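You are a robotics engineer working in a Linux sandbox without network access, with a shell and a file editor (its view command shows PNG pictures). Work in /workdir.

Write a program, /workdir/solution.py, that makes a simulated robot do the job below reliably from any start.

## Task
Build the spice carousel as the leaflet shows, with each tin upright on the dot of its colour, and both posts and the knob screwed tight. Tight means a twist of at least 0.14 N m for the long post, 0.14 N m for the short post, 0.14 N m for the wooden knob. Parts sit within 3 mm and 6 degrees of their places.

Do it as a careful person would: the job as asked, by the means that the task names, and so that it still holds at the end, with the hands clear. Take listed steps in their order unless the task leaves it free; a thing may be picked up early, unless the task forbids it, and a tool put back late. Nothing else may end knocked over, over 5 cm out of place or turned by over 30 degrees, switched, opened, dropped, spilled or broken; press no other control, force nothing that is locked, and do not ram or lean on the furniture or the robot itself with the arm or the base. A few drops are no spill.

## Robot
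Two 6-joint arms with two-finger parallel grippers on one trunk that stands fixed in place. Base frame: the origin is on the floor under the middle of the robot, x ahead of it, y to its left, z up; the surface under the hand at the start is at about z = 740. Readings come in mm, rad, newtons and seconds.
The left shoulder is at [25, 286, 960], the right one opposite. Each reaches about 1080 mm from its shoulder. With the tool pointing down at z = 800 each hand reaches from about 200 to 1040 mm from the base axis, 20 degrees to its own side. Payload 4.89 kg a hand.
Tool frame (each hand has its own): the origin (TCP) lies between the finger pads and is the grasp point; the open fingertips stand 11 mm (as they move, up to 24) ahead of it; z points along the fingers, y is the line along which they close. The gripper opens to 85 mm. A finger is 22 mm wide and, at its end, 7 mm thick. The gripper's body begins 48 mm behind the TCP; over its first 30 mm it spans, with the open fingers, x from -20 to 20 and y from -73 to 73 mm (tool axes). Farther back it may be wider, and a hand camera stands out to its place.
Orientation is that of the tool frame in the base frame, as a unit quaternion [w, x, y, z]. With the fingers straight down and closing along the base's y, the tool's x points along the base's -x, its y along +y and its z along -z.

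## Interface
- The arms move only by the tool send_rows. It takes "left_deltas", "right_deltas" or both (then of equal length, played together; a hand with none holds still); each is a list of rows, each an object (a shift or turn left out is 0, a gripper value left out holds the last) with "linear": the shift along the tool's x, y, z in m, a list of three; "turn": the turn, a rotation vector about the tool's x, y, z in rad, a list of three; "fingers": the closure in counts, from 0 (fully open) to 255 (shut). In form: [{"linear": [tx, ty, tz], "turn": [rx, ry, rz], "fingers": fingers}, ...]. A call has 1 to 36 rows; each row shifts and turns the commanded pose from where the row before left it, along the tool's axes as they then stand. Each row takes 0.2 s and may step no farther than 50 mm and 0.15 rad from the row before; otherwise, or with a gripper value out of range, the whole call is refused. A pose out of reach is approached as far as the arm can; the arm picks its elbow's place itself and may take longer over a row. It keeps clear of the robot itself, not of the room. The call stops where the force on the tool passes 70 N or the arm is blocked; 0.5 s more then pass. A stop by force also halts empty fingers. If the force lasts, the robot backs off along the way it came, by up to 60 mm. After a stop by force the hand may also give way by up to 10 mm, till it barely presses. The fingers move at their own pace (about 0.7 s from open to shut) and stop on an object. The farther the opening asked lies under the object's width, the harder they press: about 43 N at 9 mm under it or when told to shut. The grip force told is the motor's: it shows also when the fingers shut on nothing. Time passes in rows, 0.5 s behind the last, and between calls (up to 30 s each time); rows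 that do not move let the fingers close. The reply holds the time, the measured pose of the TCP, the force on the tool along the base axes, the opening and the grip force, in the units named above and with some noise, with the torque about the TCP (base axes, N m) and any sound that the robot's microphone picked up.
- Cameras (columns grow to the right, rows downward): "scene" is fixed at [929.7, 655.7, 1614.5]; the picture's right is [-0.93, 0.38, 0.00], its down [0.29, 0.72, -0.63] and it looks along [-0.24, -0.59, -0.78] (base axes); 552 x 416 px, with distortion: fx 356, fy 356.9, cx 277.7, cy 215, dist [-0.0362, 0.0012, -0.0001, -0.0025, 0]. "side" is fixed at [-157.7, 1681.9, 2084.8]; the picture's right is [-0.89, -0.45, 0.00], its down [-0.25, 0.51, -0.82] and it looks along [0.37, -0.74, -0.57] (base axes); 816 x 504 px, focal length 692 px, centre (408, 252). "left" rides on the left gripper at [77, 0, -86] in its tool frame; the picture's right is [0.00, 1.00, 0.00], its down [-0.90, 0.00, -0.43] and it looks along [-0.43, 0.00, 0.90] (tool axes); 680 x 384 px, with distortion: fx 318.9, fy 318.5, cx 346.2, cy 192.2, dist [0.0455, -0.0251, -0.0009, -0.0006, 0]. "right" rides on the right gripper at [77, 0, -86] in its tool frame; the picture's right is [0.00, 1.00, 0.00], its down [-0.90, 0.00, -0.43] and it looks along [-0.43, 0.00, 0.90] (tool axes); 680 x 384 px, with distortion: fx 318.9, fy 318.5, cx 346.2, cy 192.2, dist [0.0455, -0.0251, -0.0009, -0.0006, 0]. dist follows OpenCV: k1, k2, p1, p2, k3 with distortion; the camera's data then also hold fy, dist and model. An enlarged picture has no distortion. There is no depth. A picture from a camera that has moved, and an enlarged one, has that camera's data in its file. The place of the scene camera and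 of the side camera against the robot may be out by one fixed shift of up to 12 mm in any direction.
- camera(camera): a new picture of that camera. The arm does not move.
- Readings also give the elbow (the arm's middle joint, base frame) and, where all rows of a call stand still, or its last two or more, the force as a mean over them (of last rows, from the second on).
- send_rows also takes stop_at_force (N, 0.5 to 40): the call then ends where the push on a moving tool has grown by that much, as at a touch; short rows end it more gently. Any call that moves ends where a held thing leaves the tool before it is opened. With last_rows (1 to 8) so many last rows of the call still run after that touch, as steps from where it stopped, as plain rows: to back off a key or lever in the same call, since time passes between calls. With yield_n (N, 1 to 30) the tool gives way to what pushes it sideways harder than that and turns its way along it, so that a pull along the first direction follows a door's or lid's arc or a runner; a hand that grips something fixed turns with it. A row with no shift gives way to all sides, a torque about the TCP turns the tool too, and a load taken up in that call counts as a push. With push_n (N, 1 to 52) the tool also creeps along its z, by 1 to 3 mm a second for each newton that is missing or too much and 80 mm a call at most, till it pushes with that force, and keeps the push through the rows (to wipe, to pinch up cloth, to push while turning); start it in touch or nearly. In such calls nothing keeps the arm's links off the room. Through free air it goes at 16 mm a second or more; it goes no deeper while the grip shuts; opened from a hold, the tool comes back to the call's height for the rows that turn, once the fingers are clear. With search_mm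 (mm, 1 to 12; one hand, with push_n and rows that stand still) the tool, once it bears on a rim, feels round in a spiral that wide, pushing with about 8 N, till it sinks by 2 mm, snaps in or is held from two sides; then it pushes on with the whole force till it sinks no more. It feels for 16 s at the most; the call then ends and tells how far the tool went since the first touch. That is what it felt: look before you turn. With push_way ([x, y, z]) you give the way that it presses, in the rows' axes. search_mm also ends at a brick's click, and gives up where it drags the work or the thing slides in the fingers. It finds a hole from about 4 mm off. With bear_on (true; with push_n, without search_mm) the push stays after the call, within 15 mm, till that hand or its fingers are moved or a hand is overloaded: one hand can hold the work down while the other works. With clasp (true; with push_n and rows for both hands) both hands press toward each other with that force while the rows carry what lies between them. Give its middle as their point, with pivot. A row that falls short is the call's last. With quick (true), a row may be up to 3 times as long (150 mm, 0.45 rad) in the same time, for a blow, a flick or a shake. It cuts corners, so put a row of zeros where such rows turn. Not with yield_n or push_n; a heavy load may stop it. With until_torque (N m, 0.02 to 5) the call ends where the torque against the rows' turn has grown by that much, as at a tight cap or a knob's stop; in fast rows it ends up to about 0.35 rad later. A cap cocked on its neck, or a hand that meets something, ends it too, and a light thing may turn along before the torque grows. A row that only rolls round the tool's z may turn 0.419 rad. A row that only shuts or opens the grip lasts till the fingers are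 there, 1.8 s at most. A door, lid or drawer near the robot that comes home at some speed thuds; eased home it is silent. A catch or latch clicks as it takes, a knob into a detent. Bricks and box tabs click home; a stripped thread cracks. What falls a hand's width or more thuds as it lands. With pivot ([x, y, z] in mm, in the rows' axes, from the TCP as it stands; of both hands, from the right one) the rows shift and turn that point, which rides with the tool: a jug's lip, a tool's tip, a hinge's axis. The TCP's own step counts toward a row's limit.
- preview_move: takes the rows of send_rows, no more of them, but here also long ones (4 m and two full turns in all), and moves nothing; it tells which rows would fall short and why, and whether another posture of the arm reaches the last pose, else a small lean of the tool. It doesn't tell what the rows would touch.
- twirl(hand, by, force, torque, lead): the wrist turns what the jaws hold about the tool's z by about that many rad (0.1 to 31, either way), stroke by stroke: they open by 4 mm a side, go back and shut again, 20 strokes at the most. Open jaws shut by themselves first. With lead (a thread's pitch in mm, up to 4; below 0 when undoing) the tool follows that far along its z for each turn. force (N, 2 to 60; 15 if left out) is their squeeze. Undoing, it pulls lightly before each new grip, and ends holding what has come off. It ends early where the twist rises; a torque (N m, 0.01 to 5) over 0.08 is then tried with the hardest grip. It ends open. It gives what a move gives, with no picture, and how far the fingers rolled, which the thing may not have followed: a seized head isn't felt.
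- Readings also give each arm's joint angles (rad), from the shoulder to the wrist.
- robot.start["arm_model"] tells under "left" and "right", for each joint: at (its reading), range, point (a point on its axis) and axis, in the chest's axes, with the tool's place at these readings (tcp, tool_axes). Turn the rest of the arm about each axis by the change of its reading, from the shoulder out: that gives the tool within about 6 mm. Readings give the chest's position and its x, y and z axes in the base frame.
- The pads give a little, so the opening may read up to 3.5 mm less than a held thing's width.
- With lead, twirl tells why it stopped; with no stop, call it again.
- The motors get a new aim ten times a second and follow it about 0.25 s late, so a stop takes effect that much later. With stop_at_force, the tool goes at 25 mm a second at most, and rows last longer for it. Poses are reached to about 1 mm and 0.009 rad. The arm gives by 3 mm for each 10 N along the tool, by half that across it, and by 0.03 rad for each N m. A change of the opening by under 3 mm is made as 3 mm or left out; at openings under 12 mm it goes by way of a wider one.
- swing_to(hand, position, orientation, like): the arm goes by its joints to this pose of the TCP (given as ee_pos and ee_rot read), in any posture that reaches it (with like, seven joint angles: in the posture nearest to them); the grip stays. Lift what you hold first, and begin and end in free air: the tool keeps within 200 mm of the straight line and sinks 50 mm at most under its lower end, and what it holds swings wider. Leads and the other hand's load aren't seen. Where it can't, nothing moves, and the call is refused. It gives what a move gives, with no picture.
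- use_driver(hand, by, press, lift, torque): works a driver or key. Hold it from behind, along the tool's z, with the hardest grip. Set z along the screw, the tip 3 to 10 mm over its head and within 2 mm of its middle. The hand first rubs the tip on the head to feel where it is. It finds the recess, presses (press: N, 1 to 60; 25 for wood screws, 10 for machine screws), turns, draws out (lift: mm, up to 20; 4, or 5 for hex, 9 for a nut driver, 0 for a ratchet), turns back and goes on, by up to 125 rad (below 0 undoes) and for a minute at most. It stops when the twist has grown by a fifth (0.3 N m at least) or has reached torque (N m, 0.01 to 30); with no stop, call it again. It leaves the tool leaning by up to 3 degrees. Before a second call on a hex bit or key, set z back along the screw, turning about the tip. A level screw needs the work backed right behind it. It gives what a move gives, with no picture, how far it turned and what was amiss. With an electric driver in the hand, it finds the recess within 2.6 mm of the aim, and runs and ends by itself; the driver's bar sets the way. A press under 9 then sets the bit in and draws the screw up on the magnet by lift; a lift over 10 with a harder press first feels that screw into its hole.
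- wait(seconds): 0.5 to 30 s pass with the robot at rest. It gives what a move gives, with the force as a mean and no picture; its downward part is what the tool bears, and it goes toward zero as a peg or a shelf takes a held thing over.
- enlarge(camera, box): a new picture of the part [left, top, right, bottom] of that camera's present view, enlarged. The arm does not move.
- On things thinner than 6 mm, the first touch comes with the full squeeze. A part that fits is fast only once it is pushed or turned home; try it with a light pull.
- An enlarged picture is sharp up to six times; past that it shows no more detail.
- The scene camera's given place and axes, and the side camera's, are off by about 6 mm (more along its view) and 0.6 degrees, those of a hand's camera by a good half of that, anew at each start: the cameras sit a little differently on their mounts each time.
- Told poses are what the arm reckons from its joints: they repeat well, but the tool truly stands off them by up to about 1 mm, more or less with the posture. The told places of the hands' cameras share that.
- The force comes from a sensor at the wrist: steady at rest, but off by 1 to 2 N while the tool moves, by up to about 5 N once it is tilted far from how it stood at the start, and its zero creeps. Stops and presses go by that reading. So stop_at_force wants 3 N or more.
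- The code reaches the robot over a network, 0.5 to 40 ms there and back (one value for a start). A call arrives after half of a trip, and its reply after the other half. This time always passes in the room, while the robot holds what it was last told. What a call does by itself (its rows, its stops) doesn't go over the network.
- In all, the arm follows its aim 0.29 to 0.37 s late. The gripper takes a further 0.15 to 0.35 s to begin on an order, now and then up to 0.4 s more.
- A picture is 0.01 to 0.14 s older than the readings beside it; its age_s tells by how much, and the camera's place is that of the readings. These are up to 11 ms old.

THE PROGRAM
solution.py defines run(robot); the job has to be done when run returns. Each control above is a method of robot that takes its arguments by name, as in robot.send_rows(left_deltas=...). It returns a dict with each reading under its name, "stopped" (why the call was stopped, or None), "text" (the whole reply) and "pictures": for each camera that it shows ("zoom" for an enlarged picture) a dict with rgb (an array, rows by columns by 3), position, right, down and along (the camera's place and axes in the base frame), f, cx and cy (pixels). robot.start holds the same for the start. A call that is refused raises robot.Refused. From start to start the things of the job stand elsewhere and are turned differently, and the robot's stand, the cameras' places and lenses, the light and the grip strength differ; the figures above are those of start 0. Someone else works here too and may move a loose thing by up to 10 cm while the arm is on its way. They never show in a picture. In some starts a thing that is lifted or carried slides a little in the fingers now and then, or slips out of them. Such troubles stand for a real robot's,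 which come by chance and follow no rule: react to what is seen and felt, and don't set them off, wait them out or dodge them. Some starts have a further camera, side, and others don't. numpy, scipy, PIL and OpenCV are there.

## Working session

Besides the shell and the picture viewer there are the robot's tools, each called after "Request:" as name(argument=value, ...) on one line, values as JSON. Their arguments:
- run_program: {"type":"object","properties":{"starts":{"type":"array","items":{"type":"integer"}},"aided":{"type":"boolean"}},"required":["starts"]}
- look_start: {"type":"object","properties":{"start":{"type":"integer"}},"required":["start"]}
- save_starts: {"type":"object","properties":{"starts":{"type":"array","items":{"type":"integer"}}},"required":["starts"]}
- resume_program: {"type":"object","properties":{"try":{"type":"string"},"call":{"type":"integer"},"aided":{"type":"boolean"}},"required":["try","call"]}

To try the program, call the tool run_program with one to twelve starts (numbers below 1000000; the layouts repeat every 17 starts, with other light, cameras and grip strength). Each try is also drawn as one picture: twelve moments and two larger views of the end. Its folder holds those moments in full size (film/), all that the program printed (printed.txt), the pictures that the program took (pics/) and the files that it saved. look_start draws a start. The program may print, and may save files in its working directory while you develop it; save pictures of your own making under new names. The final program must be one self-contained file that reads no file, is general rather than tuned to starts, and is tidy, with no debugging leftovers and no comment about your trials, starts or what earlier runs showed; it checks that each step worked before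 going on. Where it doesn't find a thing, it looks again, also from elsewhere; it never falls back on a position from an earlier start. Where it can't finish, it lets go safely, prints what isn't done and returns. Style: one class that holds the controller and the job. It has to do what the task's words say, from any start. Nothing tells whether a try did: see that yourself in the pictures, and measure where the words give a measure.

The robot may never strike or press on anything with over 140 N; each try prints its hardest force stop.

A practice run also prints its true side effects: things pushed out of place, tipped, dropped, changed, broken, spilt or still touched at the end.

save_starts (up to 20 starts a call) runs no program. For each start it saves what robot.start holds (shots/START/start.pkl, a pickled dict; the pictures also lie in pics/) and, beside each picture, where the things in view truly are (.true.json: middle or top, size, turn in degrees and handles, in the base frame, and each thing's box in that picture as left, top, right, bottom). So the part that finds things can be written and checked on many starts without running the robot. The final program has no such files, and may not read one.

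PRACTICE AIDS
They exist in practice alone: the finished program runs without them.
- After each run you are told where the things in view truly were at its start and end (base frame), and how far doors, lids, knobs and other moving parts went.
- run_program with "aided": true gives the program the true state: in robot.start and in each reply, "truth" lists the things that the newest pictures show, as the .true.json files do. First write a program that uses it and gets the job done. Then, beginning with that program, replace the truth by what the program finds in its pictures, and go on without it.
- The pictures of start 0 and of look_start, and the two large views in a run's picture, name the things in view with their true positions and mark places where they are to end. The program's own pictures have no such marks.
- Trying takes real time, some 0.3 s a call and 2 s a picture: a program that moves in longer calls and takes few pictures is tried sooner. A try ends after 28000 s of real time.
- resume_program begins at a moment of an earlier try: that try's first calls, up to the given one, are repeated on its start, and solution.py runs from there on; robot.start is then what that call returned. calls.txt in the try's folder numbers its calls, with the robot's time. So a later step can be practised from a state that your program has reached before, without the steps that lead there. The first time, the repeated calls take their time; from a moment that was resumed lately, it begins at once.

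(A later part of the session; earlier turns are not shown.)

```bash
cd /workdir; ls; wc -l src/*; cat src/a_geom.py
```

```text
alltruth.txt
dev.py
dims.py
dump.py
lib0.py
m1.png
m2.png
mont.py
offs.py
pics
runs
shots
solution.py
src
start0
sv
t1.py
t2.py
t3.py
  232 src/a_geom.py
  153 src/b_vision.py
  111 src/c_detect.py
   75 src/d_arm.py
  571 total
"""Builds the spice carousel: finds the parts with the hand cameras, sets them upright, fits and screws them."""
from types import SimpleNamespace as Record

import cv2
import numpy as np
from scipy.optimize import linear_sum_assignment
from scipy.spatial.transform import Rotation

# Lengths are in mm and angles in rad. A part's frame lies in the middle of its underside, z pointing to its top.
X, Y, Z = np.eye(3)
DOWN = np.diag([-1.0, 1.0, -1.0])

# drums: (from z, to z, radius) of the cylinders that make up a part; rims: (radius, z) of its visible circles.
SHAPES = {
    'tin': Record(drums=[(0, 7, 21.9), (7, 56, 21.5), (56, 70, 21.9)], rims=[(21.9, 69.5), (21.9, 2.2)]),
    'ring': Record(drums=[(0, 12, 22)], rims=[(21.9, 11.7), (21.9, 0.4), (6.4, 10.5), (6.4, 1.5)]),
    'foot': Record(drums=[(0, 12, 80), (12, 18, 66), (18, 57, 6), (57, 69, 3.9)], rims=[(80, 12), (3.2, 69)]),
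    'long post': Record(drums=[(0, 80, 12), (80, 119, 6), (119, 131, 3.9)], rims=[(11.9, 0.2), (11.9, 79.8), (3.2, 131)]),
    'short post': Record(drums=[(0, 60, 12), (60, 72, 3.9)], rims=[(11.7, 0.3), (11.9, 59.8), (3.2, 71.7)]),
    'knob': Record(drums=[(0, 15, 12), (15, 33, 18.6)], rims=[(11.6, 0.2), (18.3, 15.3), (18.2, 32.7)]),
    'large carrier': Record(drums=[(0, 4, 103.2), (4, 26, 15)], rims=[(103.2, 3.4), (15, 25.3), (6.35, 26)],
                            pitch=75.2, colours=('white', 'red', 'yellow', 'green', 'blue', 'orange', 'purple')),
    'small carrier': Record(drums=[(0, 4, 83.2), (4, 26, 15)], rims=[(83.2, 3.4), (15, 25.3), (6.35, 26)],
                            pitch=55.2, colours=('beige', 'pink', 'teal', 'brown', 'grey')),
    'carrier board': Record(drums=[], rims=[], size=(328, 339)),
    'tin board': Record(drums=[], rims=[], size=(300, 297)),
    'leaflet': Record(drums=[], rims=[], size=(308, 428)),
}
ROLLING = ('tin', 'long post', 'short post', 'knob')
CELL = 2.0
ROLL_LIMIT = 2.9
BOARD_HEIGHT = 9.0
PEGS = [(118.5, 101, BOARD_HEIGHT), (118.5, 1, BOARD_HEIGHT), (118.5, -99, BOARD_HEIGHT)]
LEAFLET_SLOPE = np.array([0.5, 0.0, 0.866])
POCKET = Record(floor=4.4, top=20.5, inner=23.5, outer=26.6, dot=18.9)


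def unit(v):
    return v / np.maximum(np.linalg.norm(v, axis=-1, keepdims=True), 1e-9)


def turn(rotvec):
    return Rotation.from_rotvec(rotvec).as_matrix()


def rotvec(matrix):
    return Rotation.from_matrix(matrix).as_rotvec()


def swing(a, b):
    """The shortest rotation that takes direction a to direction b."""
    normal = np.cross(a, b)
    if np.linalg.norm(normal) < 1e-9:
        normal = np.cross(a, X if abs(a[0]) < 0.9 else Y)
    return turn(unit(normal) * angle(a, b))


def angle(a, b):
    return np.arctan2(np.linalg.norm(np.cross(a, b), axis=-1), np.sum(a * b, axis=-1))


def wrap(a):
    return (a + np.pi) % (2 * np.pi) - np.pi


def frame(rot, pos):
    """4 x 4 poses from rotations and positions; both may be stacks."""
    rot, pos = np.asarray(rot, float), np.asarray(pos, float)
    pose = np.zeros(np.broadcast_shapes(rot.shape[:-2], pos.shape[:-1]) + (4, 4))
    pose[..., :3, :3], pose[..., :3, 3], pose[..., 3, 3] = rot, pos, 1
    return pose


def shifted(pose, by):
    return frame(pose[..., :3, :3], pose[..., :3, 3] + by)


def apply(pose, points):
    return np.asarray(points, float) @ np.swapaxes(pose[..., :3, :3], -1, -2) + (
        pose[..., None, :3, 3] if np.ndim(points) > 1 else pose[..., :3, 3])


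def length(kind):
    return max((drum[1] for drum in SHAPES[kind].drums), default=0.0)


def girth(kind):
    return max(drum[2] for drum in SHAPES[kind].drums)


def middle(part):
    return part.pose[:3, 3] + part.pose[:3, 2] * length(part.kind) / 2


def pockets(kind):
    """The middles of a carrier's dots in its own frame."""
    shape = SHAPES[kind]
    count = len(getattr(shape, 'colours', ()))
    return np.array([[shape.pitch * np.cos(a), shape.pitch * np.sin(a), POCKET.floor]
                     for a in np.arange(count) * 2 * np.pi / max(count, 1)]).reshape(-1, 3)


def drums(parts):
    """The cylinders of these parts as rows of base, axis, length and radius."""
    rows = []
    for part in parts:
        base, axis = part.pose[:3, 3], part.pose[:3, 2]
        rows += [[*(base + low * axis), *axis, high - low, radius] for low, high, radius in SHAPES[part.kind].drums]
        rows += [[*at, *axis, POCKET.top - POCKET.floor, POCKET.outer] for at in apply(part.pose, pockets(part.kind))]
    return np.array(rows, float).reshape(-1, 8)


def drums_hide(rows, points, eye, slack=0.6):
    """Which points lie behind one of the cylinders, seen from the eye."""
    start, ray = points[:, None] - rows[:, :3], (eye - points)[:, None]
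    along, rise = np.sum(start * rows[:, 3:6], -1), np.sum(ray * rows[:, 3:6], -1) + 1e-9
    a = np.sum(ray * ray, -1) - rise ** 2 + 1e-9
    b = np.sum(start * ray, -1) - along * rise
    root = np.sqrt(np.maximum(b * b - a * (np.sum(start * start, -1) - along ** 2 - (rows[:, 7] - slack) ** 2), 0))
    ends = (slack - along) / rise, (rows[:, 6] - slack - along) / rise
    enter = np.maximum(np.maximum((-b - root) / a, np.minimum(*ends)), 0)
    leave = np.minimum(np.minimum((-b + root) / a, np.maximum(*ends)), 1)
    return np.any(leave > enter, axis=1)


def box_hides(pose, low, high, points, eye):
    """Which points lie behind a box that spans low to high in the given frame."""
    start, end = apply(np.linalg.inv(pose), points), apply(np.linalg.inv(pose), eye)
    ends = (low - start) / (end - start + 1e-9), (high - start) / (end - start + 1e-9)
    return np.minimum(np.maximum(*ends).min(1), 1) > np.maximum(np.minimum(*ends).max(1), 0)


def fingertip(width):
    """How far the fingertips stand ahead of the TCP at this opening."""
    return np.sqrt(57.5 ** 2 - (width / 2 - 5.7) ** 2) - 33


def finger_boxes(width):
    """Boxes (low, high) in the tool frame round the fingers and their links."""
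    tip, half = fingertip(width), width / 2
    boxes = []
    for side in (-1, 1):
        for reach, thick, near, far in ((12.5, 14, -1.5, 38), (16, 36, 36, 110)):
            ys = sorted((side * (half - 0.5), side * (half + thick)))
            boxes.append((np.array([-reach, ys[0], tip - far]), np.array([reach, ys[1], tip - near])))
    return boxes


def circle(centre, radius, count):
    a = (np.arange(count) + 0.5) * 2 * np.pi / count
    out = np.stack([np.cos(a), np.sin(a), 0 * a], 1)
    return centre + radius * out, out[:, [1, 0, 2]] * [-1, 1, 0]


def line(start, end, step):
    start, end = np.asarray(start, float), np.asarray(end, float)
    count = max(int(np.linalg.norm(end - start) / step), 1)
    return start + (np.arange(count)[:, None] + 0.5) / count * (end - start), np.tile(unit(end - start), (count, 1))


def straight_edges(kind, step):
    """The straight edges of a board or of the leaflet and its panels, as points and tangents."""
    if not hasattr(SHAPES[kind], 'size'):
        return []
    deep, wide = SHAPES[kind].size
    if kind == 'leaflet':
        rungs = [line(s * LEAFLET_SLOPE - 205 * Y, s * LEAFLET_SLOPE + 205 * Y, step) for s in (9, 98, 187, 276, deep)]
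        return rungs + [line(y * Y, y * Y + 276 * LEAFLET_SLOPE, step) for y in (-wide / 2, -102.5, 0, 102.5, wide / 2)]
    corners = [(x * deep / 2, y * wide / 2, BOARD_HEIGHT) for x, y in ((-1, -1), (1, -1), (1, 1), (-1, 1))]
    return [line(corners[i - 1], corners[i], step) for i in range(4)]


def outline(part, eye):
    """Points and tangents of a part's edges as seen from the eye, with the points at which to test their view."""
    shape, near = SHAPES[part.kind], apply(np.linalg.inv(part.pose), eye)
    pieces = [circle(z * Z, radius, int(np.clip(2 * radius, 10, 60))) for radius, z in shape.rims]
    pieces += straight_edges(part.kind, 12)
    away, toward = np.hypot(*near[:2]), unit(near * [1, 1, 0])
    for low, high, radius in shape.drums:
        if away > 1.5 * radius and (high - low) * away / np.linalg.norm(near) > 3:
            for side in (-1, 1):
                out = radius / away * toward + side * np.sqrt(1 - (radius / away) ** 2) * np.array([-toward[1], toward[0], 0])
                pieces.append(line(radius * out + low * Z, radius * out + high * Z, 3))
    pieces = [(points, tangents, points) for points, tangents in pieces]
    if part.kind == 'ring':
        pieces[2:4] = [(points, tangents, points + lift * Z) for (points, tangents, _), lift in zip(pieces[2:4], (1.5, -1.5))]
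    for centre in pockets(part.kind):
        points, tangents = circle(centre, POCKET.dot, 32)
        mouth = points + (near - points) * (POCKET.top - POCKET.floor) / (near[2] - POCKET.floor)
        seen = np.linalg.norm((mouth - centre)[:, :2], axis=1) < POCKET.inner - 1.5
        pieces.append((points[seen], tangents[seen], mouth[seen]))
    points, tangents, probes = (np.concatenate(column) for column in zip(*pieces))
    return apply(part.pose, points), tangents @ part.pose[:3, :3].T, apply(part.pose, probes)


def lowest(part):
    """The height of a part's lowest point."""
    axis = part.pose[:3, 2]
    return min(part.pose[2, 3] + z * axis[2] - radius * np.hypot(*axis[:2])
               for low, high, radius in SHAPES[part.kind].drums for z in (low, high))


def drum_distance(rows, points):
    """The distance of each point from each cylinder, below zero inside it."""
    start = points[..., None, :] - rows[:, :3]
    along = np.sum(start * rows[:, 3:6], -1)
    radial = np.sqrt(np.maximum(np.sum(start * start, -1) - along ** 2, 0)) - rows[:, 7]
    axial = np.maximum(-along, along - rows[:, 6])
    return np.hypot(np.maximum(radial, 0), np.maximum(axial, 0)) + np.minimum(np.maximum(radial, axial), 0)


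def spheres(part):
    """Spheres (rows of middle and radius) in a part's own frame that trace its surface."""
    rows = []
    for low, high, radius in SHAPES[part.kind].drums:
        ball = min(radius, (high - low) / 2, 6)
        for z in np.linspace(low + ball, high - ball, int((high - low) / 12) + 1):
            ring = circle(z * Z, radius - ball, int(np.clip((radius - ball) / 1.5, 1, 36)))[0]
            rows.append(np.column_stack([ring, np.full(len(ring), ball)]))
    rows += [[[*(at + 8 * Z), 8]] for centre in pockets(part.kind) for at in circle(centre, POCKET.outer - 8, 6)[0]]
    return np.concatenate(rows)


def overlap(a, b):
    """How deep two parts reach into one another."""
    if np.linalg.norm(middle(a) - middle(b)) > sum(girth(p.kind) + length(p.kind) / 2 for p in (a, b)):
        return -np.inf
    depths = []
    for one, other in ((a, b), (b, a)):
        balls = spheres(one)
        depths.append(np.max(balls[:, 3:] - drum_distance(drums([other]), apply(one.pose, balls[:, :3]))))
    return max(depths)
```

```bash
cd /workdir; cat src/b_vision.py src/c_detect.py
```

```text
def make_view(picture, tool, width, mount):
    """A picture with its camera; mount is the camera's correction (shift and turn), shared by all views of a hand."""
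    axes = np.column_stack([picture['right'], picture['down'], picture['along']])
    rgb = picture['rgb'].astype(np.float32)
    smooth = cv2.GaussianBlur(np.sqrt(rgb + 12) * 22, (0, 0), 1.0)
    du, dv = (cv2.Sobel(smooth, cv2.CV_32F, *order, ksize=3, scale=1 / 8) for order in ((1, 0), (0, 1)))
    noise = max(0.35, float(np.percentile(np.sqrt(np.sum(du * du + dv * dv, 2)), 35)))
    return Record(rgb=rgb, smooth=smooth, du=du, dv=dv, noise=noise, f=picture['f'], tool=tool, width=width, mount=mount,
                  centre=np.array([picture['cx'], picture['cy']]) - 0.5, size=np.array(rgb.shape[1::-1]),
                  told=frame(Rotation.from_matrix(axes).as_matrix(), picture['position']))


def camera(view):
    return view.told @ frame(turn(view.mount[3:]), view.mount[:3])


def project(view, points):
    """Pixels and depths of points."""
    pose = camera(view)
    local = (points - pose[:3, 3]) @ pose[:3, :3]
    depth = np.maximum(local[..., 2], 1.0)
    return view.centre + view.f * local[..., :2] / depth[..., None], depth


def sample(image, pixels):
    """The image at pixels given as rows by columns by 2."""
    return cv2.remap(image, pixels.astype(np.float32), None, cv2.INTER_LINEAR, borderMode=cv2.BORDER_CONSTANT)


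def in_sight(view, points, blockers):
    """Which points lie in the picture and are hidden neither by the fingers nor by the cylinders."""
    pixels, eye = project(view, points)[0], camera(view)[:3, 3]
    seen = np.all((pixels > 3) & (pixels < view.size - 4), axis=1)
    for low, high in finger_boxes(view.width):
        seen &= ~box_hides(view.tool, low, high, points, eye)
    if len(blockers) and seen.any():
        seen[seen] = ~drums_hide(blockers, points[seen], eye)
    return seen


def edges_of(part, view, others=()):
    """The visible edge points of a part with their pixels, their normals in the picture and their mm per pixel."""
    points, tangents, probes = outline(part, camera(view)[:3, 3])
    seen = in_sight(view, probes, drums([part, *(other for other in others if other is not part)]))
    points, tangents = points[seen], tangents[seen]
    pixels, depth = project(view, points)
    along = unit(project(view, points + 0.1 * tangents)[0] - pixels)
    return Record(points=points, tangents=tangents, pixels=pixels, normals=along[:, ::-1] * [1, -1], scale=depth / view.f)


def match(view, edges, span):
    """For each edge point the offset (pixels) to the likeliest edge within about span mm, and its strength (0 to 1)."""
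    spread = np.maximum(span / edges.scale, 1.2)[:, None]
    reach = int(min(np.ceil(1.6 * spread.max()) + 1, 40))
    steps = np.arange(-reach, reach + 1)
    pixels = edges.pixels[:, None] + steps[:, None] * edges.normals[:, None]
    du, dv = sample(view.du, pixels), sample(view.dv, pixels)
    nu, nv = edges.normals[:, None, :1], edges.normals[:, None, 1:]
    across, along = np.linalg.norm(nu * du + nv * dv, axis=2), np.linalg.norm(nu * dv - nv * du, axis=2)
    before, here, after = across[:, :-2], across[:, 1:-1], across[:, 2:]
    clean = np.maximum(here - 1.5 * along[:, 1:-1] - 0.5 * view.noise, 0) * (here >= before) * (here > after)
    strength = clean / (clean + 2 * view.noise)
    offset = steps[1:-1] + np.clip(0.5 * (before - after) / np.minimum(before - 2 * here + after, -1e-6), -0.5, 0.5)
    best = np.argmax(strength * clean ** 0.25 * np.exp(-0.5 * (offset / spread) ** 2), axis=1)[:, None]
    return np.take_along_axis(offset, best, 1)[:, 0], np.take_along_axis(strength, best, 1)[:, 0]


def fit(parts, views, spans, leeway, axes=np.eye(3), others=(), mount=None):
    """Moves the parts till their edges lie on those in the views.

    spans: the search width (mm) of each round; leeway: how far a part may be off along and about the axes;
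    mount: a camera correction to be fitted together with them.
    """
    count = 6 * len(parts)
    prior = np.concatenate([np.tile(leeway, len(parts)), [4, 4, 4, 0.01, 0.01, 0.01]]) ** -2.0
    moved = np.zeros(count + 6)
    moved[count:] = 0 if mount is None else mount
    for span in spans:
        blocks = []
        for index, part in enumerate(parts):
            for view in views:
                edges = edges_of(part, view, others)
                if len(edges.points) < 6:
                    continue
                offset, strength = match(view, edges, span)
                eye = camera(view)
                local = (edges.points - eye[:3, 3]) @ eye[:3, :3]
                pull = np.column_stack([edges.normals, -np.sum(edges.normals * local[:, :2], 1) / local[:, 2]])
                world = pull @ eye[:3, :3].T
                rows = np.zeros((len(offset), count + 6))
                rows[:, 6 * index:6 * index + 6] = np.hstack([world @ axes,
                                                              np.cross(edges.points - middle(part), world) @ axes])
                if view.mount is mount:
                    rows[:, count:] = -np.hstack([pull, np.cross(local, pull)])
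                blur = np.hypot(0.5 * edges.scale, 0.12)
                blocks.append((rows, offset * edges.scale, strength / blur ** 2 / 4, np.maximum(blur, span / 3)))
        if not blocks:
            return
        rows, miss, weight, width = (np.concatenate(column) for column in zip(*blocks))
        step = np.zeros(count + 6)
        for tighten in (3.0, 1.5, 1.0):
            trust = weight / (1 + ((miss - rows @ step) / (tighten * width)) ** 2) ** 2
            step = np.linalg.solve(rows.T @ (rows * trust[:, None]) + np.diag(prior), rows.T @ (trust * miss) - prior * moved)
        moved += step
        for part, (shift, twist) in zip(parts, step[:count].reshape(-1, 2, 3)):
            centre, spin = middle(part), turn(axes @ twist)
            part.pose = frame(spin @ part.pose[:3, :3], centre + axes @ shift + spin @ (part.pose[:3, 3] - centre))
        if mount is not None:
            mount += step[count:]


def agreement(part, views, others=(), span=0.7):
    """How well (0 to 1) the views bear out a part's visible edges."""
    scores = [np.zeros(4)]
    for view in views:
        edges = edges_of(part, view, others)
        if len(edges.points) >= 6:
            offset, strength = match(view, edges, span)
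            scores.append(strength * np.exp(-0.5 * (offset / np.maximum(span / edges.scale, 1.0)) ** 2))
    return float(np.concatenate(scores).mean())


def search(part, views, poses, tolerance, others=()):
    """Moves a part to the one of these poses at which its edges run along most edges of the views."""
    total = np.zeros(len(poses))
    for view in views:
        edges = edges_of(part, view, others)
        if len(edges.points) < 6:
            continue
        uu, vv, uv = (np.sum(a * b, 2) for a, b in ((view.du, view.du), (view.dv, view.dv), (view.du, view.dv)))
        field = np.dstack([vv - uu, -2 * uv]) / (cv2.dilate(uu + vv, np.ones((5, 5))) + (3 * view.noise) ** 2)[..., None]
        field = cv2.GaussianBlur(field, (0, 0), max(tolerance / np.median(edges.scale), 0.7))
        moves, some = poses @ np.linalg.inv(part.pose), slice(None, None, len(edges.points) // 150 + 1)
        pixels = project(view, apply(moves, edges.points[some]))[0]
        along = unit(project(view, apply(moves, edges.points[some] + 0.1 * edges.tangents[some]))[0] - pixels)
        seen = sample(field, pixels)
        total += np.sum(seen[..., 0] * (along[..., 0] ** 2 - along[..., 1] ** 2) + seen[..., 1] * 2 * along.prod(-1), 1)
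    part.pose = poses[np.argmax(total)]


def variations(part, shifts, turns):
    """The poses of a part under every combination of these shifts and of these turns about its middle."""
    spins, centre = turn(np.reshape(turns, (-1, 3))), middle(part)
    turned = frame(spins @ part.pose[:3, :3], centre + spins @ (part.pose[:3, 3] - centre))
    return shifted(turned[:, None], np.reshape(shifts, (1, -1, 3))).reshape(-1, 4, 4)


def lattice(first, second, reach, step):
    """Shifts on a grid along two directions; reach gives how far it goes either way along each."""
    a, b = (step * np.arange(-(r // step), r // step + 1) for r in reach)
    return (a[:, None, None] * first + b[None, :, None] * second).reshape(-1, 3)


def edge_map(views, area, z):
    """Edge directions (doubled angles) that the views show in a level plane, averaged; edges at that height add up."""
    xs, ys = np.arange(area[0], area[1], CELL), np.arange(area[2], area[3], CELL)
    coarse = np.stack(np.meshgrid(xs[2::4], ys[2::4], [z], indexing='ij'), -1)[:, :, 0]
    total, count = np.zeros((len(xs), len(ys), 2), np.float32), np.zeros((len(xs), len(ys)), np.float32)
    for view in views:
        seen = in_sight(view, coarse.reshape(-1, 3), ()).reshape(coarse.shape[:2]).astype(np.float32)
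        if not seen.any():
            continue
        seen = cv2.erode(cv2.resize(seen, count.shape[::-1], interpolation=cv2.INTER_NEAREST), np.ones((5, 5)))
        pose = camera(view)
        lens = np.array([[view.f, 0, view.centre[0]], [0, view.f, view.centre[1]], [0, 0, 1]])
        warp = lens @ pose[:3, :3].T @ np.column_stack([CELL * Y, CELL * X, np.array([xs[0], ys[0], z]) - pose[:3, 3]])
        flat = cv2.warpPerspective(view.smooth, warp, count.shape[::-1], flags=cv2.INTER_LINEAR | cv2.WARP_INVERSE_MAP)
        dx, dy = (cv2.Sobel(flat, cv2.CV_32F, *order, ksize=3, scale=1 / 8) for order in ((0, 1), (1, 0)))
        xx, yy, xy = (cv2.transform(a * b, np.ones((1, 3))) for a, b in ((dx, dx), (dy, dy), (dx, dy)))
        weight = seen / (cv2.dilate(xx + yy, np.ones((3, 3))) + (3 * view.noise) ** 2)
        total += np.dstack([(yy - xx) * weight, -2 * xy * weight])
        count += seen
    return total / np.maximum(count, 1.5)[..., None]


def stances(kind):
    """The ways in which a thing may rest: its pose over the origin of its support, and its level edges seen from above."""
    shape, size = SHAPES[kind], length(kind)
    if not shape.drums:
        edges = straight_edges(kind, CELL)[:5]
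        return [(frame(turn(a * Z), 0 * Z), [(p @ turn(a * Z).T, t @ turn(a * Z).T) for p, t in edges])
                for a in np.radians(np.arange(-6, 7, 2))]
    rims = {'tin': [(22, 70)], 'ring': [(22, 12), (7, 12)], 'foot': [(80, 12)], 'knob': [(18.5, 33)],
            'long post': [(12, 40), (12, 60), (12, 80), (6, 100), (5, 120)], 'short post': [(12, 40), (12, 60)]}
    edges = [circle(z * Z, radius, int(4 * radius)) for radius, z in rims.get(kind, [(girth(kind), 4)])]
    ways = [(np.eye(4), edges)]
    if kind in ROLLING:
        rest = girth(kind) - (3 if kind == 'knob' else 0)
        for a in np.arange(16) * np.pi / (8 if kind == 'knob' else 16):
            axis, side = turn(a * Z)[:, :2].T
            edges = [line((low - size / 2) * axis + s * (radius + 0.5) * side + rest * Z,
                          (high - size / 2) * axis + s * (radius + 0.5) * side + rest * Z, 1)
                     for low, high, radius in shape.drums if radius > 5 for s in (-1, 1)]
            ends = [(0, shape.drums[0][2]), max((high, radius) for _, high, radius in shape.drums if radius > 5)]
            edges += [line((z - size / 2) * axis - radius * side + rest * Z, (z - size / 2) * axis + radius * side + rest * Z, 1)
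                      for z, radius in ends]
            ways.append((frame(swing(Z, axis), rest * Z - size / 2 * axis), edges))
    return ways


def guesses(kind, maps, area, levels, count):
    """The poses at which the edge maps look most like this thing, so many standing and so many lying."""
    best = {}
    for pose, edges in stances(kind):
        points, tangents = (np.concatenate(column) for column in zip(*edges))
        half = int(np.abs(points[:, :2]).max() / CELL) + 3
        cells = np.round(points[:, :2] / CELL).astype(int) + half
        doubled = np.stack([tangents[:, 0] ** 2 - tangents[:, 1] ** 2, 2 * tangents[:, 0] * tangents[:, 1]], 1)
        for level in levels:
            heights, score = np.round((points[:, 2] + level) / 3) * 3, 0
            for z in np.unique(heights):
                kernel = np.zeros((2 * half + 1, 2 * half + 1, 2), np.float32)
                np.add.at(kernel, tuple(cells[heights == z].T), doubled[heights == z] / len(points))
                kernel = cv2.GaussianBlur(kernel, (0, 0), 0.6)
                for channel in (0, 1):
                    score = score + cv2.filter2D(maps(z)[..., channel], -1, kernel[..., channel], borderType=cv2.BORDER_CONSTANT)
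            peaks = np.argwhere((score == cv2.dilate(score, np.ones((9, 9)))) & (score > 0.5 * score.max()))
            for i, j in peaks[np.argsort(-score[tuple(peaks.T)])[:count]]:
                at = np.array([area[0] + CELL * i, area[2] + CELL * j, level])
                best.setdefault(pose[2, 2] > 0.5, []).append((score[i, j], at, shifted(pose, at)))
    poses = []
    for found in best.values():
        kept = []
        for score, at, pose in sorted(found, key=lambda guess: -guess[0]):
            if len(kept) < count and all(np.linalg.norm((at - other)[:2]) > 9 for other in kept):
                kept.append(at)
                poses.append((score,pose))
    return poses


def find_boards(views, area, level):
    """The two boards, as the rectangles of their sizes that are much browner just inside than just outside."""
    cell = 2 * CELL
    xs, ys = np.arange(area[0], area[1], cell), np.arange(area[2], area[3], cell)
    points = np.stack(np.meshgrid(xs, ys, [level + BOARD_HEIGHT], indexing='ij'), -1)[:, :, 0]
    total, count = 0, 1e-3
    for view in views:
        seen = in_sight(view, points.reshape(-1, 3), ()).reshape(points.shape[:2])
        rgb = sample(view.rgb / white_of(view), project(view, points)[0])
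        total, count = total + seen * np.clip((rgb[..., 0] - rgb[..., 2]) / (rgb[..., 0] + rgb[..., 2] + 0.3), 0, 0.2), count + seen
    brown, boards = (total / count).astype(np.float32), []
    for kind in ('carrier board', 'tin board'):
        best = (0, None)
        grid = np.stack(np.meshgrid(*[cell * np.arange(-60, 61)] * 2, [0], indexing='ij'), -1)[:, :, 0]
        for yaw in np.radians(np.arange(-9, 10, 3)):
            out = np.max(np.abs(grid @ turn(yaw * Z))[..., :2] - np.array(SHAPES[kind].size) / 2, -1)
            inside, outside = (out < -2) & (out > -20), (out > 2) & (out < 20)
            score = cv2.filter2D(brown, -1, inside / inside.sum() - outside / outside.sum(), borderType=cv2.BORDER_CONSTANT)
            for board in boards:
                score[np.linalg.norm(points - board.pose[:3, 3], axis=-1) < 280] = 0
            if score.max() > best[0]:
                best = score.max(), frame(turn(yaw * Z), points.reshape(-1, 3)[score.argmax()] - BOARD_HEIGHT * Z)
        if best[0] > 0.04:
            boards.append(Record(kind=kind, pose=best[1], score=best[0]))
    return boards


def white_of(view):
    """The colour of the pale table top in a view."""
    pixels = view.rgb[::4, ::4].reshape(-1, 3)
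    low, high = np.percentile(pixels.min(1), (70, 92))
    return pixels[(pixels.min(1) >= low) & (pixels.min(1) <= high)].mean(0)
```

```bash
cd /workdir; cat src/d_arm.py dev.py lib0.py offs.py; cat solution.py | tail -40
```

```text
def arm_geometry(model, chest):
    """Link lengths and offsets of an arm from its joint axes."""
    point, across, along = np.array(model['point']), np.array(model['axis'][1]), np.array(model['tool_axes'])[2]
    hand = (np.array(model['tcp']) - point[5]) @ along
    wrist = np.array(model['tcp']) - hand * along
    upper, fore, knuckle = (np.linalg.norm(np.cross(link, across))
                            for link in (point[3] - point[1], point[4] - point[3], wrist - point[4]))
    return Record(base=point[0] + chest, hand=hand, side=(wrist - point[0]) @ across, upper=upper, fore=fore, knuckle=knuckle)


def wrist_axes(arm, position, along):
    """The wrist's middle, the common axis of the arm's bending joints and the axis of the last but one joint."""
    wrist = position - arm.hand * along
    offset = wrist - arm.base
    radius = np.maximum(np.hypot(offset[..., 0], offset[..., 1]), abs(arm.side) + 1)
    heading = np.arctan2(offset[..., 1], offset[..., 0]) - np.arcsin(arm.side / radius)
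    across = np.stack([-np.sin(heading), np.cos(heading), 0 * heading], -1)
    return wrist, across, unit(np.cross(along, across))


def posture(arm, tools):
    """For tool poses: whether the arm reaches them with room to spare, the wrist's roll, and spheres round its links."""
    along = tools[..., :3, 2]
    wrist, across, outward = wrist_axes(arm, tools[..., :3, 3], along)
    knuckle = wrist - arm.knuckle * outward
    tip = knuckle - arm.side * across
    span = np.linalg.norm(tip - arm.base, axis=-1, keepdims=True)
    run = (arm.upper ** 2 - arm.fore ** 2 + span ** 2) / (2 * span)
    ahead = (tip - arm.base) / span
    elbow = arm.base + run * ahead + np.sqrt(np.maximum(arm.upper ** 2 - run ** 2, 0)) * np.cross(ahead, across)
    roll = np.arctan2(np.sum(np.cross(tools[..., :3, 0], outward) * along, -1), -np.sum(outward * tools[..., :3, 0], -1))
    spare = np.minimum(arm.upper + arm.fore - 9 - span[..., 0], np.sum((tip - arm.base) * np.cross(across, Z), -1) - 130)
    reached = (spare > 0) & (np.abs(roll) < ROLL_LIMIT) & (np.abs(np.sum(along * across, -1)) < 0.92)
    joints = [wrist, knuckle, tip] + [tip + share * (elbow - tip) for share in (0.18, 0.36, 0.54, 0.75, 1.0)]
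    return Record(reached=reached, spare=spare, roll=roll, links=np.stack(joints, -2))


def tool_pose(arm, position, along, roll):
    """Tool poses from their positions, their pointing directions and the wrist's roll."""
    outward = wrist_axes(arm, position, along)[2]
    roll = np.asarray(roll)[..., None]
    x = -outward * np.cos(roll) - np.cross(along, outward) * np.sin(roll)
    return frame(np.stack([x, np.cross(along, x), along + 0 * x], -1), position)


def leg(arm, start, end, step):
    """Poses from start to end in a straight line that begins and ends gently and keeps the wrist within its range."""
    rolls = posture(arm, np.array([start, end])).roll
    bend = rotvec(swing(start[:3, 2], end[:3, 2]))
    size = max(np.linalg.norm(end[:3, 3] - start[:3, 3]) / step, (abs(rolls[1] - rolls[0]) + np.linalg.norm(bend)) / 0.11)
    count = int(size) + 1
    pace = np.minimum(np.minimum(np.arange(count + 2) + 1, np.arange(count + 2)[::-1] + 1), 3) if size > 1.5 else np.ones(count)
    share = np.cumsum(pace) / pace.sum()
    return tool_pose(arm, start[:3, 3] + share[:, None] * (end[:3, 3] - start[:3, 3]),
                     turn(share[:, None] * bend) @ start[:3, 2], rolls[0] + share * (rolls[1] - rolls[0]))


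def hand_spheres(width, tip):
    """Spheres (rows of middle and radius) in the tool frame that trace the fingers, the gripper and its camera."""
    rows = []
    for side in (-1, 1):
        for back, thick in ((0, 7), (4, 9.5), (9, 11.5), (16, 12.5), (26, 13), (37, 14)):
            rows += [(x, side * (width / 2 + y), tip - back, 0)
                     for x in np.linspace(-11, 11, 5 if back < 10 else 3) for y in (0, thick)]
        outer = 60 + width * 0.15
        for y, z in ((width / 2 + 9, tip - 48), (width / 2 + 23, tip - 56), ((width / 2 + 13 + outer) / 2, tip - 74),
                     (outer - 9, -78), (width / 4 + 12, -52), (36, -85)):
            rows += [(x, side * y, z, 10) for x in (-8, 8)]
    rows += [(x, y, -58, 10) for x in (-9, 9) for y in (-12, 0, 12)] + [(0, 0, -85, 24)]
    rows += [(20 * np.cos(a), 20 * np.sin(a), -120, 20) for a in np.arange(8) * np.pi / 4]
    rows += [(0, 0, z, 42) for z in (-150, -190)]
    rows += [(-46, y, z, 14) for y in (-9, 9) for z in (-102, -124)] + [(85, y, -105, 22) for y in (-8, 8)] + [(55, 0, -125, 12)]
    return np.array(rows, float)
import json,cv2,numpy as np,glob,os
from PIL import Image
def load_src(files=None):
    g={}
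    for f in files or sorted(glob.glob('/workdir/src/[a-y]_*.py')): exec(compile(open(f).read(),f,'exec'),g)
    return g
G=load_src(); globals().update({k:v for k,v in G.items() if not k.startswith('__')})
np.set_printoptions(precision=2,suppress=True,linewidth=160)
def loadview(f,mount=None,width=85.):
    f=f.replace('.png','')
    d=json.load(open(f+'.json')); d['rgb']=np.array(Image.open(f+'.png').convert('RGB'))
    if 'dist' in d:
        K=np.array([[d['f'],0,d['cx']-.5],[0,d['fy'],d['cy']-.5],[0,0,1]]); K2=K.copy(); K2[1,1]=d['f']
        d['rgb']=cv2.undistort(d['rgb'],K,np.array(d['dist']),None,K2)
    Rc=np.column_stack([d['right'],d['down'],d['along']])
    s,c=0.431,0.9024
    M=np.column_stack([[0,1,0],[-c,0,-s],[-s,0,c]])
    Rt=Rc@M.T
    return make_view(d,frame(Rt,np.array(d['position'])-Rt@[77.5,0,-85.5]),width,np.zeros(6) if mount is None else mount)
def P(kind,base,axis=(0,0,1),yaw=0,**k):
    return Record(kind=kind,name=kind,pose=frame(swing(Z,unit(np.array(axis,float)))@turn(yaw*Z),base),**k)
def draw(view,parts,others=(),sc=1,col=(0,255,0)):
    im=view.rgb[:,:,::-1].astype(np.uint8).copy()
    if sc!=1: im=cv2.resize(im,None,fx=sc,fy=sc,interpolation=cv2.INTER_CUBIC)
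    for p in parts:
        e=edges_of(p,view,others)
        for u in e.pixels: cv2.circle(im,tuple(int(x) for x in ((u+.5)*sc-.5)*8),8,col,-1,cv2.LINE_AA,3)
    return im
def grid(ims,cols,out='/workdir/m1.png'):
    H=max(i.shape[0] for i in ims);W=max(i.shape[1] for i in ims)
    ims=[cv2.copyMakeBorder(i,0,H-i.shape[0],0,W-i.shape[1],0) for i in ims]
    while len(ims)%cols: ims.append(ims[0]*0)
    cv2.imwrite(out,np.vstack([np.hstack(ims[i:i+cols]) for i in range(0,len(ims),cols)]))
def ground(view,uv,z):
    c=camera(view); d=c[:3,:3]@np.append((np.array(uv,float)-view.centre)/view.f,1)
    return c[:3,3]+d*(z-c[2,3])/d[2]
def plane(view,o,ex,ey,xs,ys):
    pts=np.array(o)+xs[None,:,None]*ex+ys[:,None,None]*ey
    return sample(view.rgb,project(view,pts)[0])[:,:,::-1].astype(np.uint8).copy()
import numpy as np, cv2, pickle
from scipy.spatial.transform import Rotation as Rot

def pose(r,h):
    q=r[h+'_ee_rot']
    return np.array(r[h+'_ee_pos'],float), Rot.from_quat([q[1],q[2],q[3],q[0]]).as_matrix()
DOWN=np.diag([-1.,1,-1])
Ry=lambda a:Rot.from_euler('y',a,degrees=True).as_matrix()
Rz=lambda a:Rot.from_euler('z',a,degrees=True).as_matrix()
Rx=lambda a:Rot.from_euler('x',a,degrees=True).as_matrix()
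def proj(p,X):
    d=np.array(X,float)-p['position']
    x,y=d@p['right']/(d@p['along']),d@p['down']/(d@p['along'])
    return p['cx']+p['f']*x,p['cy']+p['f']*y
class C:
    def __init__(s,robot):
        s.robot=robot; s.r=robot.start
    def go(s,h,p,R,f=None,**k):
        p0,R0=pose(s.r,h)
        p=np.array(p,float)
        rv=Rot.from_matrix(R0.T@R).as_rotvec()
        n=int(max(np.linalg.norm(p-p0)/40,np.linalg.norm(rv)/0.12))+1
        rows=[];Rc=R0
        for i in range(n):
            rows.append(dict(linear=list(Rc.T@(p-p0)/n/1000),turn=list(rv/n)))
            if f is not None: rows[-1]['fingers']=f
            Rc=Rc@Rot.from_rotvec(rv/n).as_matrix()
        s.r=s.robot.send_rows(**{h+'_deltas':rows},**k)
        print(s.r['stopped'],s.r[h+'_ee_pos'],s.r[h+'_ft_force'],s.r[h+'_width'])
    def zoom(s,h,X,w):
        p=s.robot.camera(camera=h)['pictures'][h]
        for x in X:
            u,v=proj(p,x)
            try: s.robot.enlarge(camera=h,box=[int(u-w/2),int(v-w*.28),int(u+w/2),int(v+w*.28)])
            except Exception as e: print(e)
import json,glob,pickle,numpy as np
def truth(s):
    T={}
    for f in glob.glob(f'/workdir/shots/{s}/pics/*.true.json'):
        for t in json.load(open(f))['things']: T[(t['name'],tuple(t['centre']))]=t
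    return list(T.values())
home={'yellow':(658,-169),'teal':(732,-169),'green':(806,-169),'grey':(732,-243),'pink':(732,-317),'purple':(806,-243),'orange':(806,-317)}
if __name__=='__main__':
  O={}
  for s in range(17):
    d=np.array([np.array(t['centre'][:2])-home[t['name'].split()[0]] for t in truth(s) if t['name'].split()[0] in home and t['yaw']==-90])
    O[s]=tuple(int(v) for v in np.median(d,0))
  print(O)
        p0,R0=pose(s.r,h)
        p=np.array(p,float)
        rv=Rot.from_matrix(R0.T@R).as_rotvec()
        n=int(max(np.linalg.norm(p-p0)/40,np.linalg.norm(rv)/0.12))+1
        rows=[];Rc=R0
        for i in range(n):
            rows.append(dict(linear=list(Rc.T@(p-p0)/n/1000),turn=list(rv/n)))
            if f is not None: rows[-1]['fingers']=f
            Rc=Rc@Rot.from_rotvec(rv/n).as_matrix()
        s.r=s.robot.send_rows(**{h+'_deltas':rows},**k)
        if s.r['stopped']: print(s.r['text'][:200])
    def zoom(s,h,X,w):
        p=s.robot.camera(camera=h)['pictures'][h]
        for x in X:
            u,v=proj(p,x)
            try: s.robot.enlarge(camera=h,box=[int(u-w/2),int(v-w*.28),int(u+w/2),int(v+w*.28)])
            except Exception as e: print(e)
def run(robot):
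    c=C(robot)
    def look(h,X,d,elev,yaw,w):
        R=Rz(yaw)@Ry(25.5-elev)@DOWN
        a=Rz(yaw)@np.array([np.sin(np.radians(elev)),0,-np.cos(np.radians(elev))])
        cam=np.array(X)-a*d
        c.go(h,cam-R@[77,0,-86],R)
        c.r=robot.wait(seconds=0.5)
        u,v=340,192
        robot.enlarge(camera=h,box=[int(u-w/2),int(v-w*.28),int(u+w/2),int(v+w*.28)])
    def tour(h,X,d,w,els=((15,0),(55,0),(35,45),(50,80),(20,60),(20,-60),(50,-80),(35,-45))):
        for e,y in els: look(h,X,d,e,y,w)
        look(h,X,d+30,20,0,680)
    tour('right',[710,-285,762],260,230)
    tour('right',[875,-165,757],320,130,((25,0),(55,0),(50,45),(50,80),(30,60),(45,-30)))
    tour('right',[845,20,815],360,270,((45,0),(62,10),(55,45),(55,80),(35,60),(55,-30)))
    tour('right',[495,-97,775],300,230)
    c.go('right',[550,-300,1050],DOWN)
    tour('left',[769,199,765],290,300)
    tour('left',[769,199,785],270,150,((60,0),(60,60),(60,-50)))
    tour('left',[786,578,762],290,400)
    tour('left',[640,440,762],260,340)
    tour('left',[507,534,746],260,130)
```

View /workdir/start0/pics/000_scene.png

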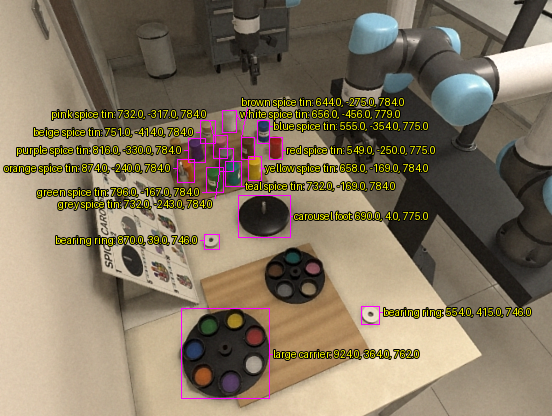

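```bash
cd /workdir; cat mont.py; python mont.py m1.png 2 0 1 sv/s1_0.png sv/s1_1.png sv/s1_2.png sv/s1_3.png sv/s1_4.png sv/s1_5.png sv/s1_6.png sv/s1_7.png sv/s1_8.png sv/s1_9.png; ls runs; cat t3.py; ls shots/1 shots/1/pics
```

```text
import cv2,sys,numpy as np
# mont.py out cols rot(0/1) scale files...
out,cols,rot,sc=sys.argv[1],int(sys.argv[2]),int(sys.argv[3]),float(sys.argv[4])
ims=[]
for f in sys.argv[5:]:
    im=cv2.imread(f)
    if rot: im=im[::-1,::-1].copy()
    if not ims: W,H=int(im.shape[1]*sc),int(im.shape[0]*sc)
    k=min(W/im.shape[1],H/im.shape[0])
    im=cv2.resize(im,None,fx=k,fy=k,interpolation=cv2.INTER_AREA if k<1 else cv2.INTER_CUBIC)[:H,:W]
    o=np.zeros((H,W,3),np.uint8); o[:im.shape[0],:im.shape[1]]=im
    cv2.putText(o,f.split('/')[-1][:-4],(3,14),0,0.45,(0,255,255),1)
    ims.append(o)
while len(ims)%cols: ims.append(ims[0]*0)
cv2.imwrite(out,np.vstack([np.hstack(ims[i:i+cols]) for i in range(0,len(ims),cols)]))
002_start0
003_start0
004_start0
004_start1
004_start2
004_start3
004_start4
004_start5
004_start6
004_start7
004_start8
005_start10
005_start11
005_start12
005_start13
005_start14
005_start15
005_start16
005_start9
006_start1
007_start1
008_start1
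from dev import *
import pickle,time
O={0:(0,0),1:(-50,200),2:(50,100),3:(-100,150),4:(-150,150),5:(0,50),6:(-100,0),7:(0,100),8:(-150,0),9:(-50,150),10:(-50,100),11:(-50,150),12:(-100,50),13:(-150,100),14:(-50,150),15:(50,200),16:(-100,50)}
for s in range(17):
    vs=[loadview(f'sv/s{s}_{i}') for i in (0,1)]; t=time.time()
    b=find_boards(vs,(200,1200,-750,950),740)
    print(s,[(round(float(p.score),2),(p.pose[:2,3]-O[s]).round(),round(np.degrees(rotvec(p.pose[:3,:3])[2]))) for p in b],'%.1f'%(time.time()-t))
d=pickle.load(open('shots/0/start.pkl','rb'))
for h in('left','right'):
    arm=arm_geometry(d['arm_model'][h],np.array(d['chest position'])); q=d[h+'_ee_rot']
    T=frame(Rotation.from_quat(q[1:]+q[:1]).as_matrix(),d[h+'_ee_pos']); p=posture(arm,T); print(arm,p.roll,p.links[-1],d[h+'_elbow'],abs(tool_pose(arm,T[:3,3],T[:3,2],p.roll)-T).max())
shots/1:
pics
start.pkl

shots/1/pics:
000_left.json
000_left.png
000_left.true.json
000_right.json
000_right.png
000_right.true.json
000_scene.json
000_scene.png
000_scene.true.json
000_side.json
000_side.png
000_side.true.json
```

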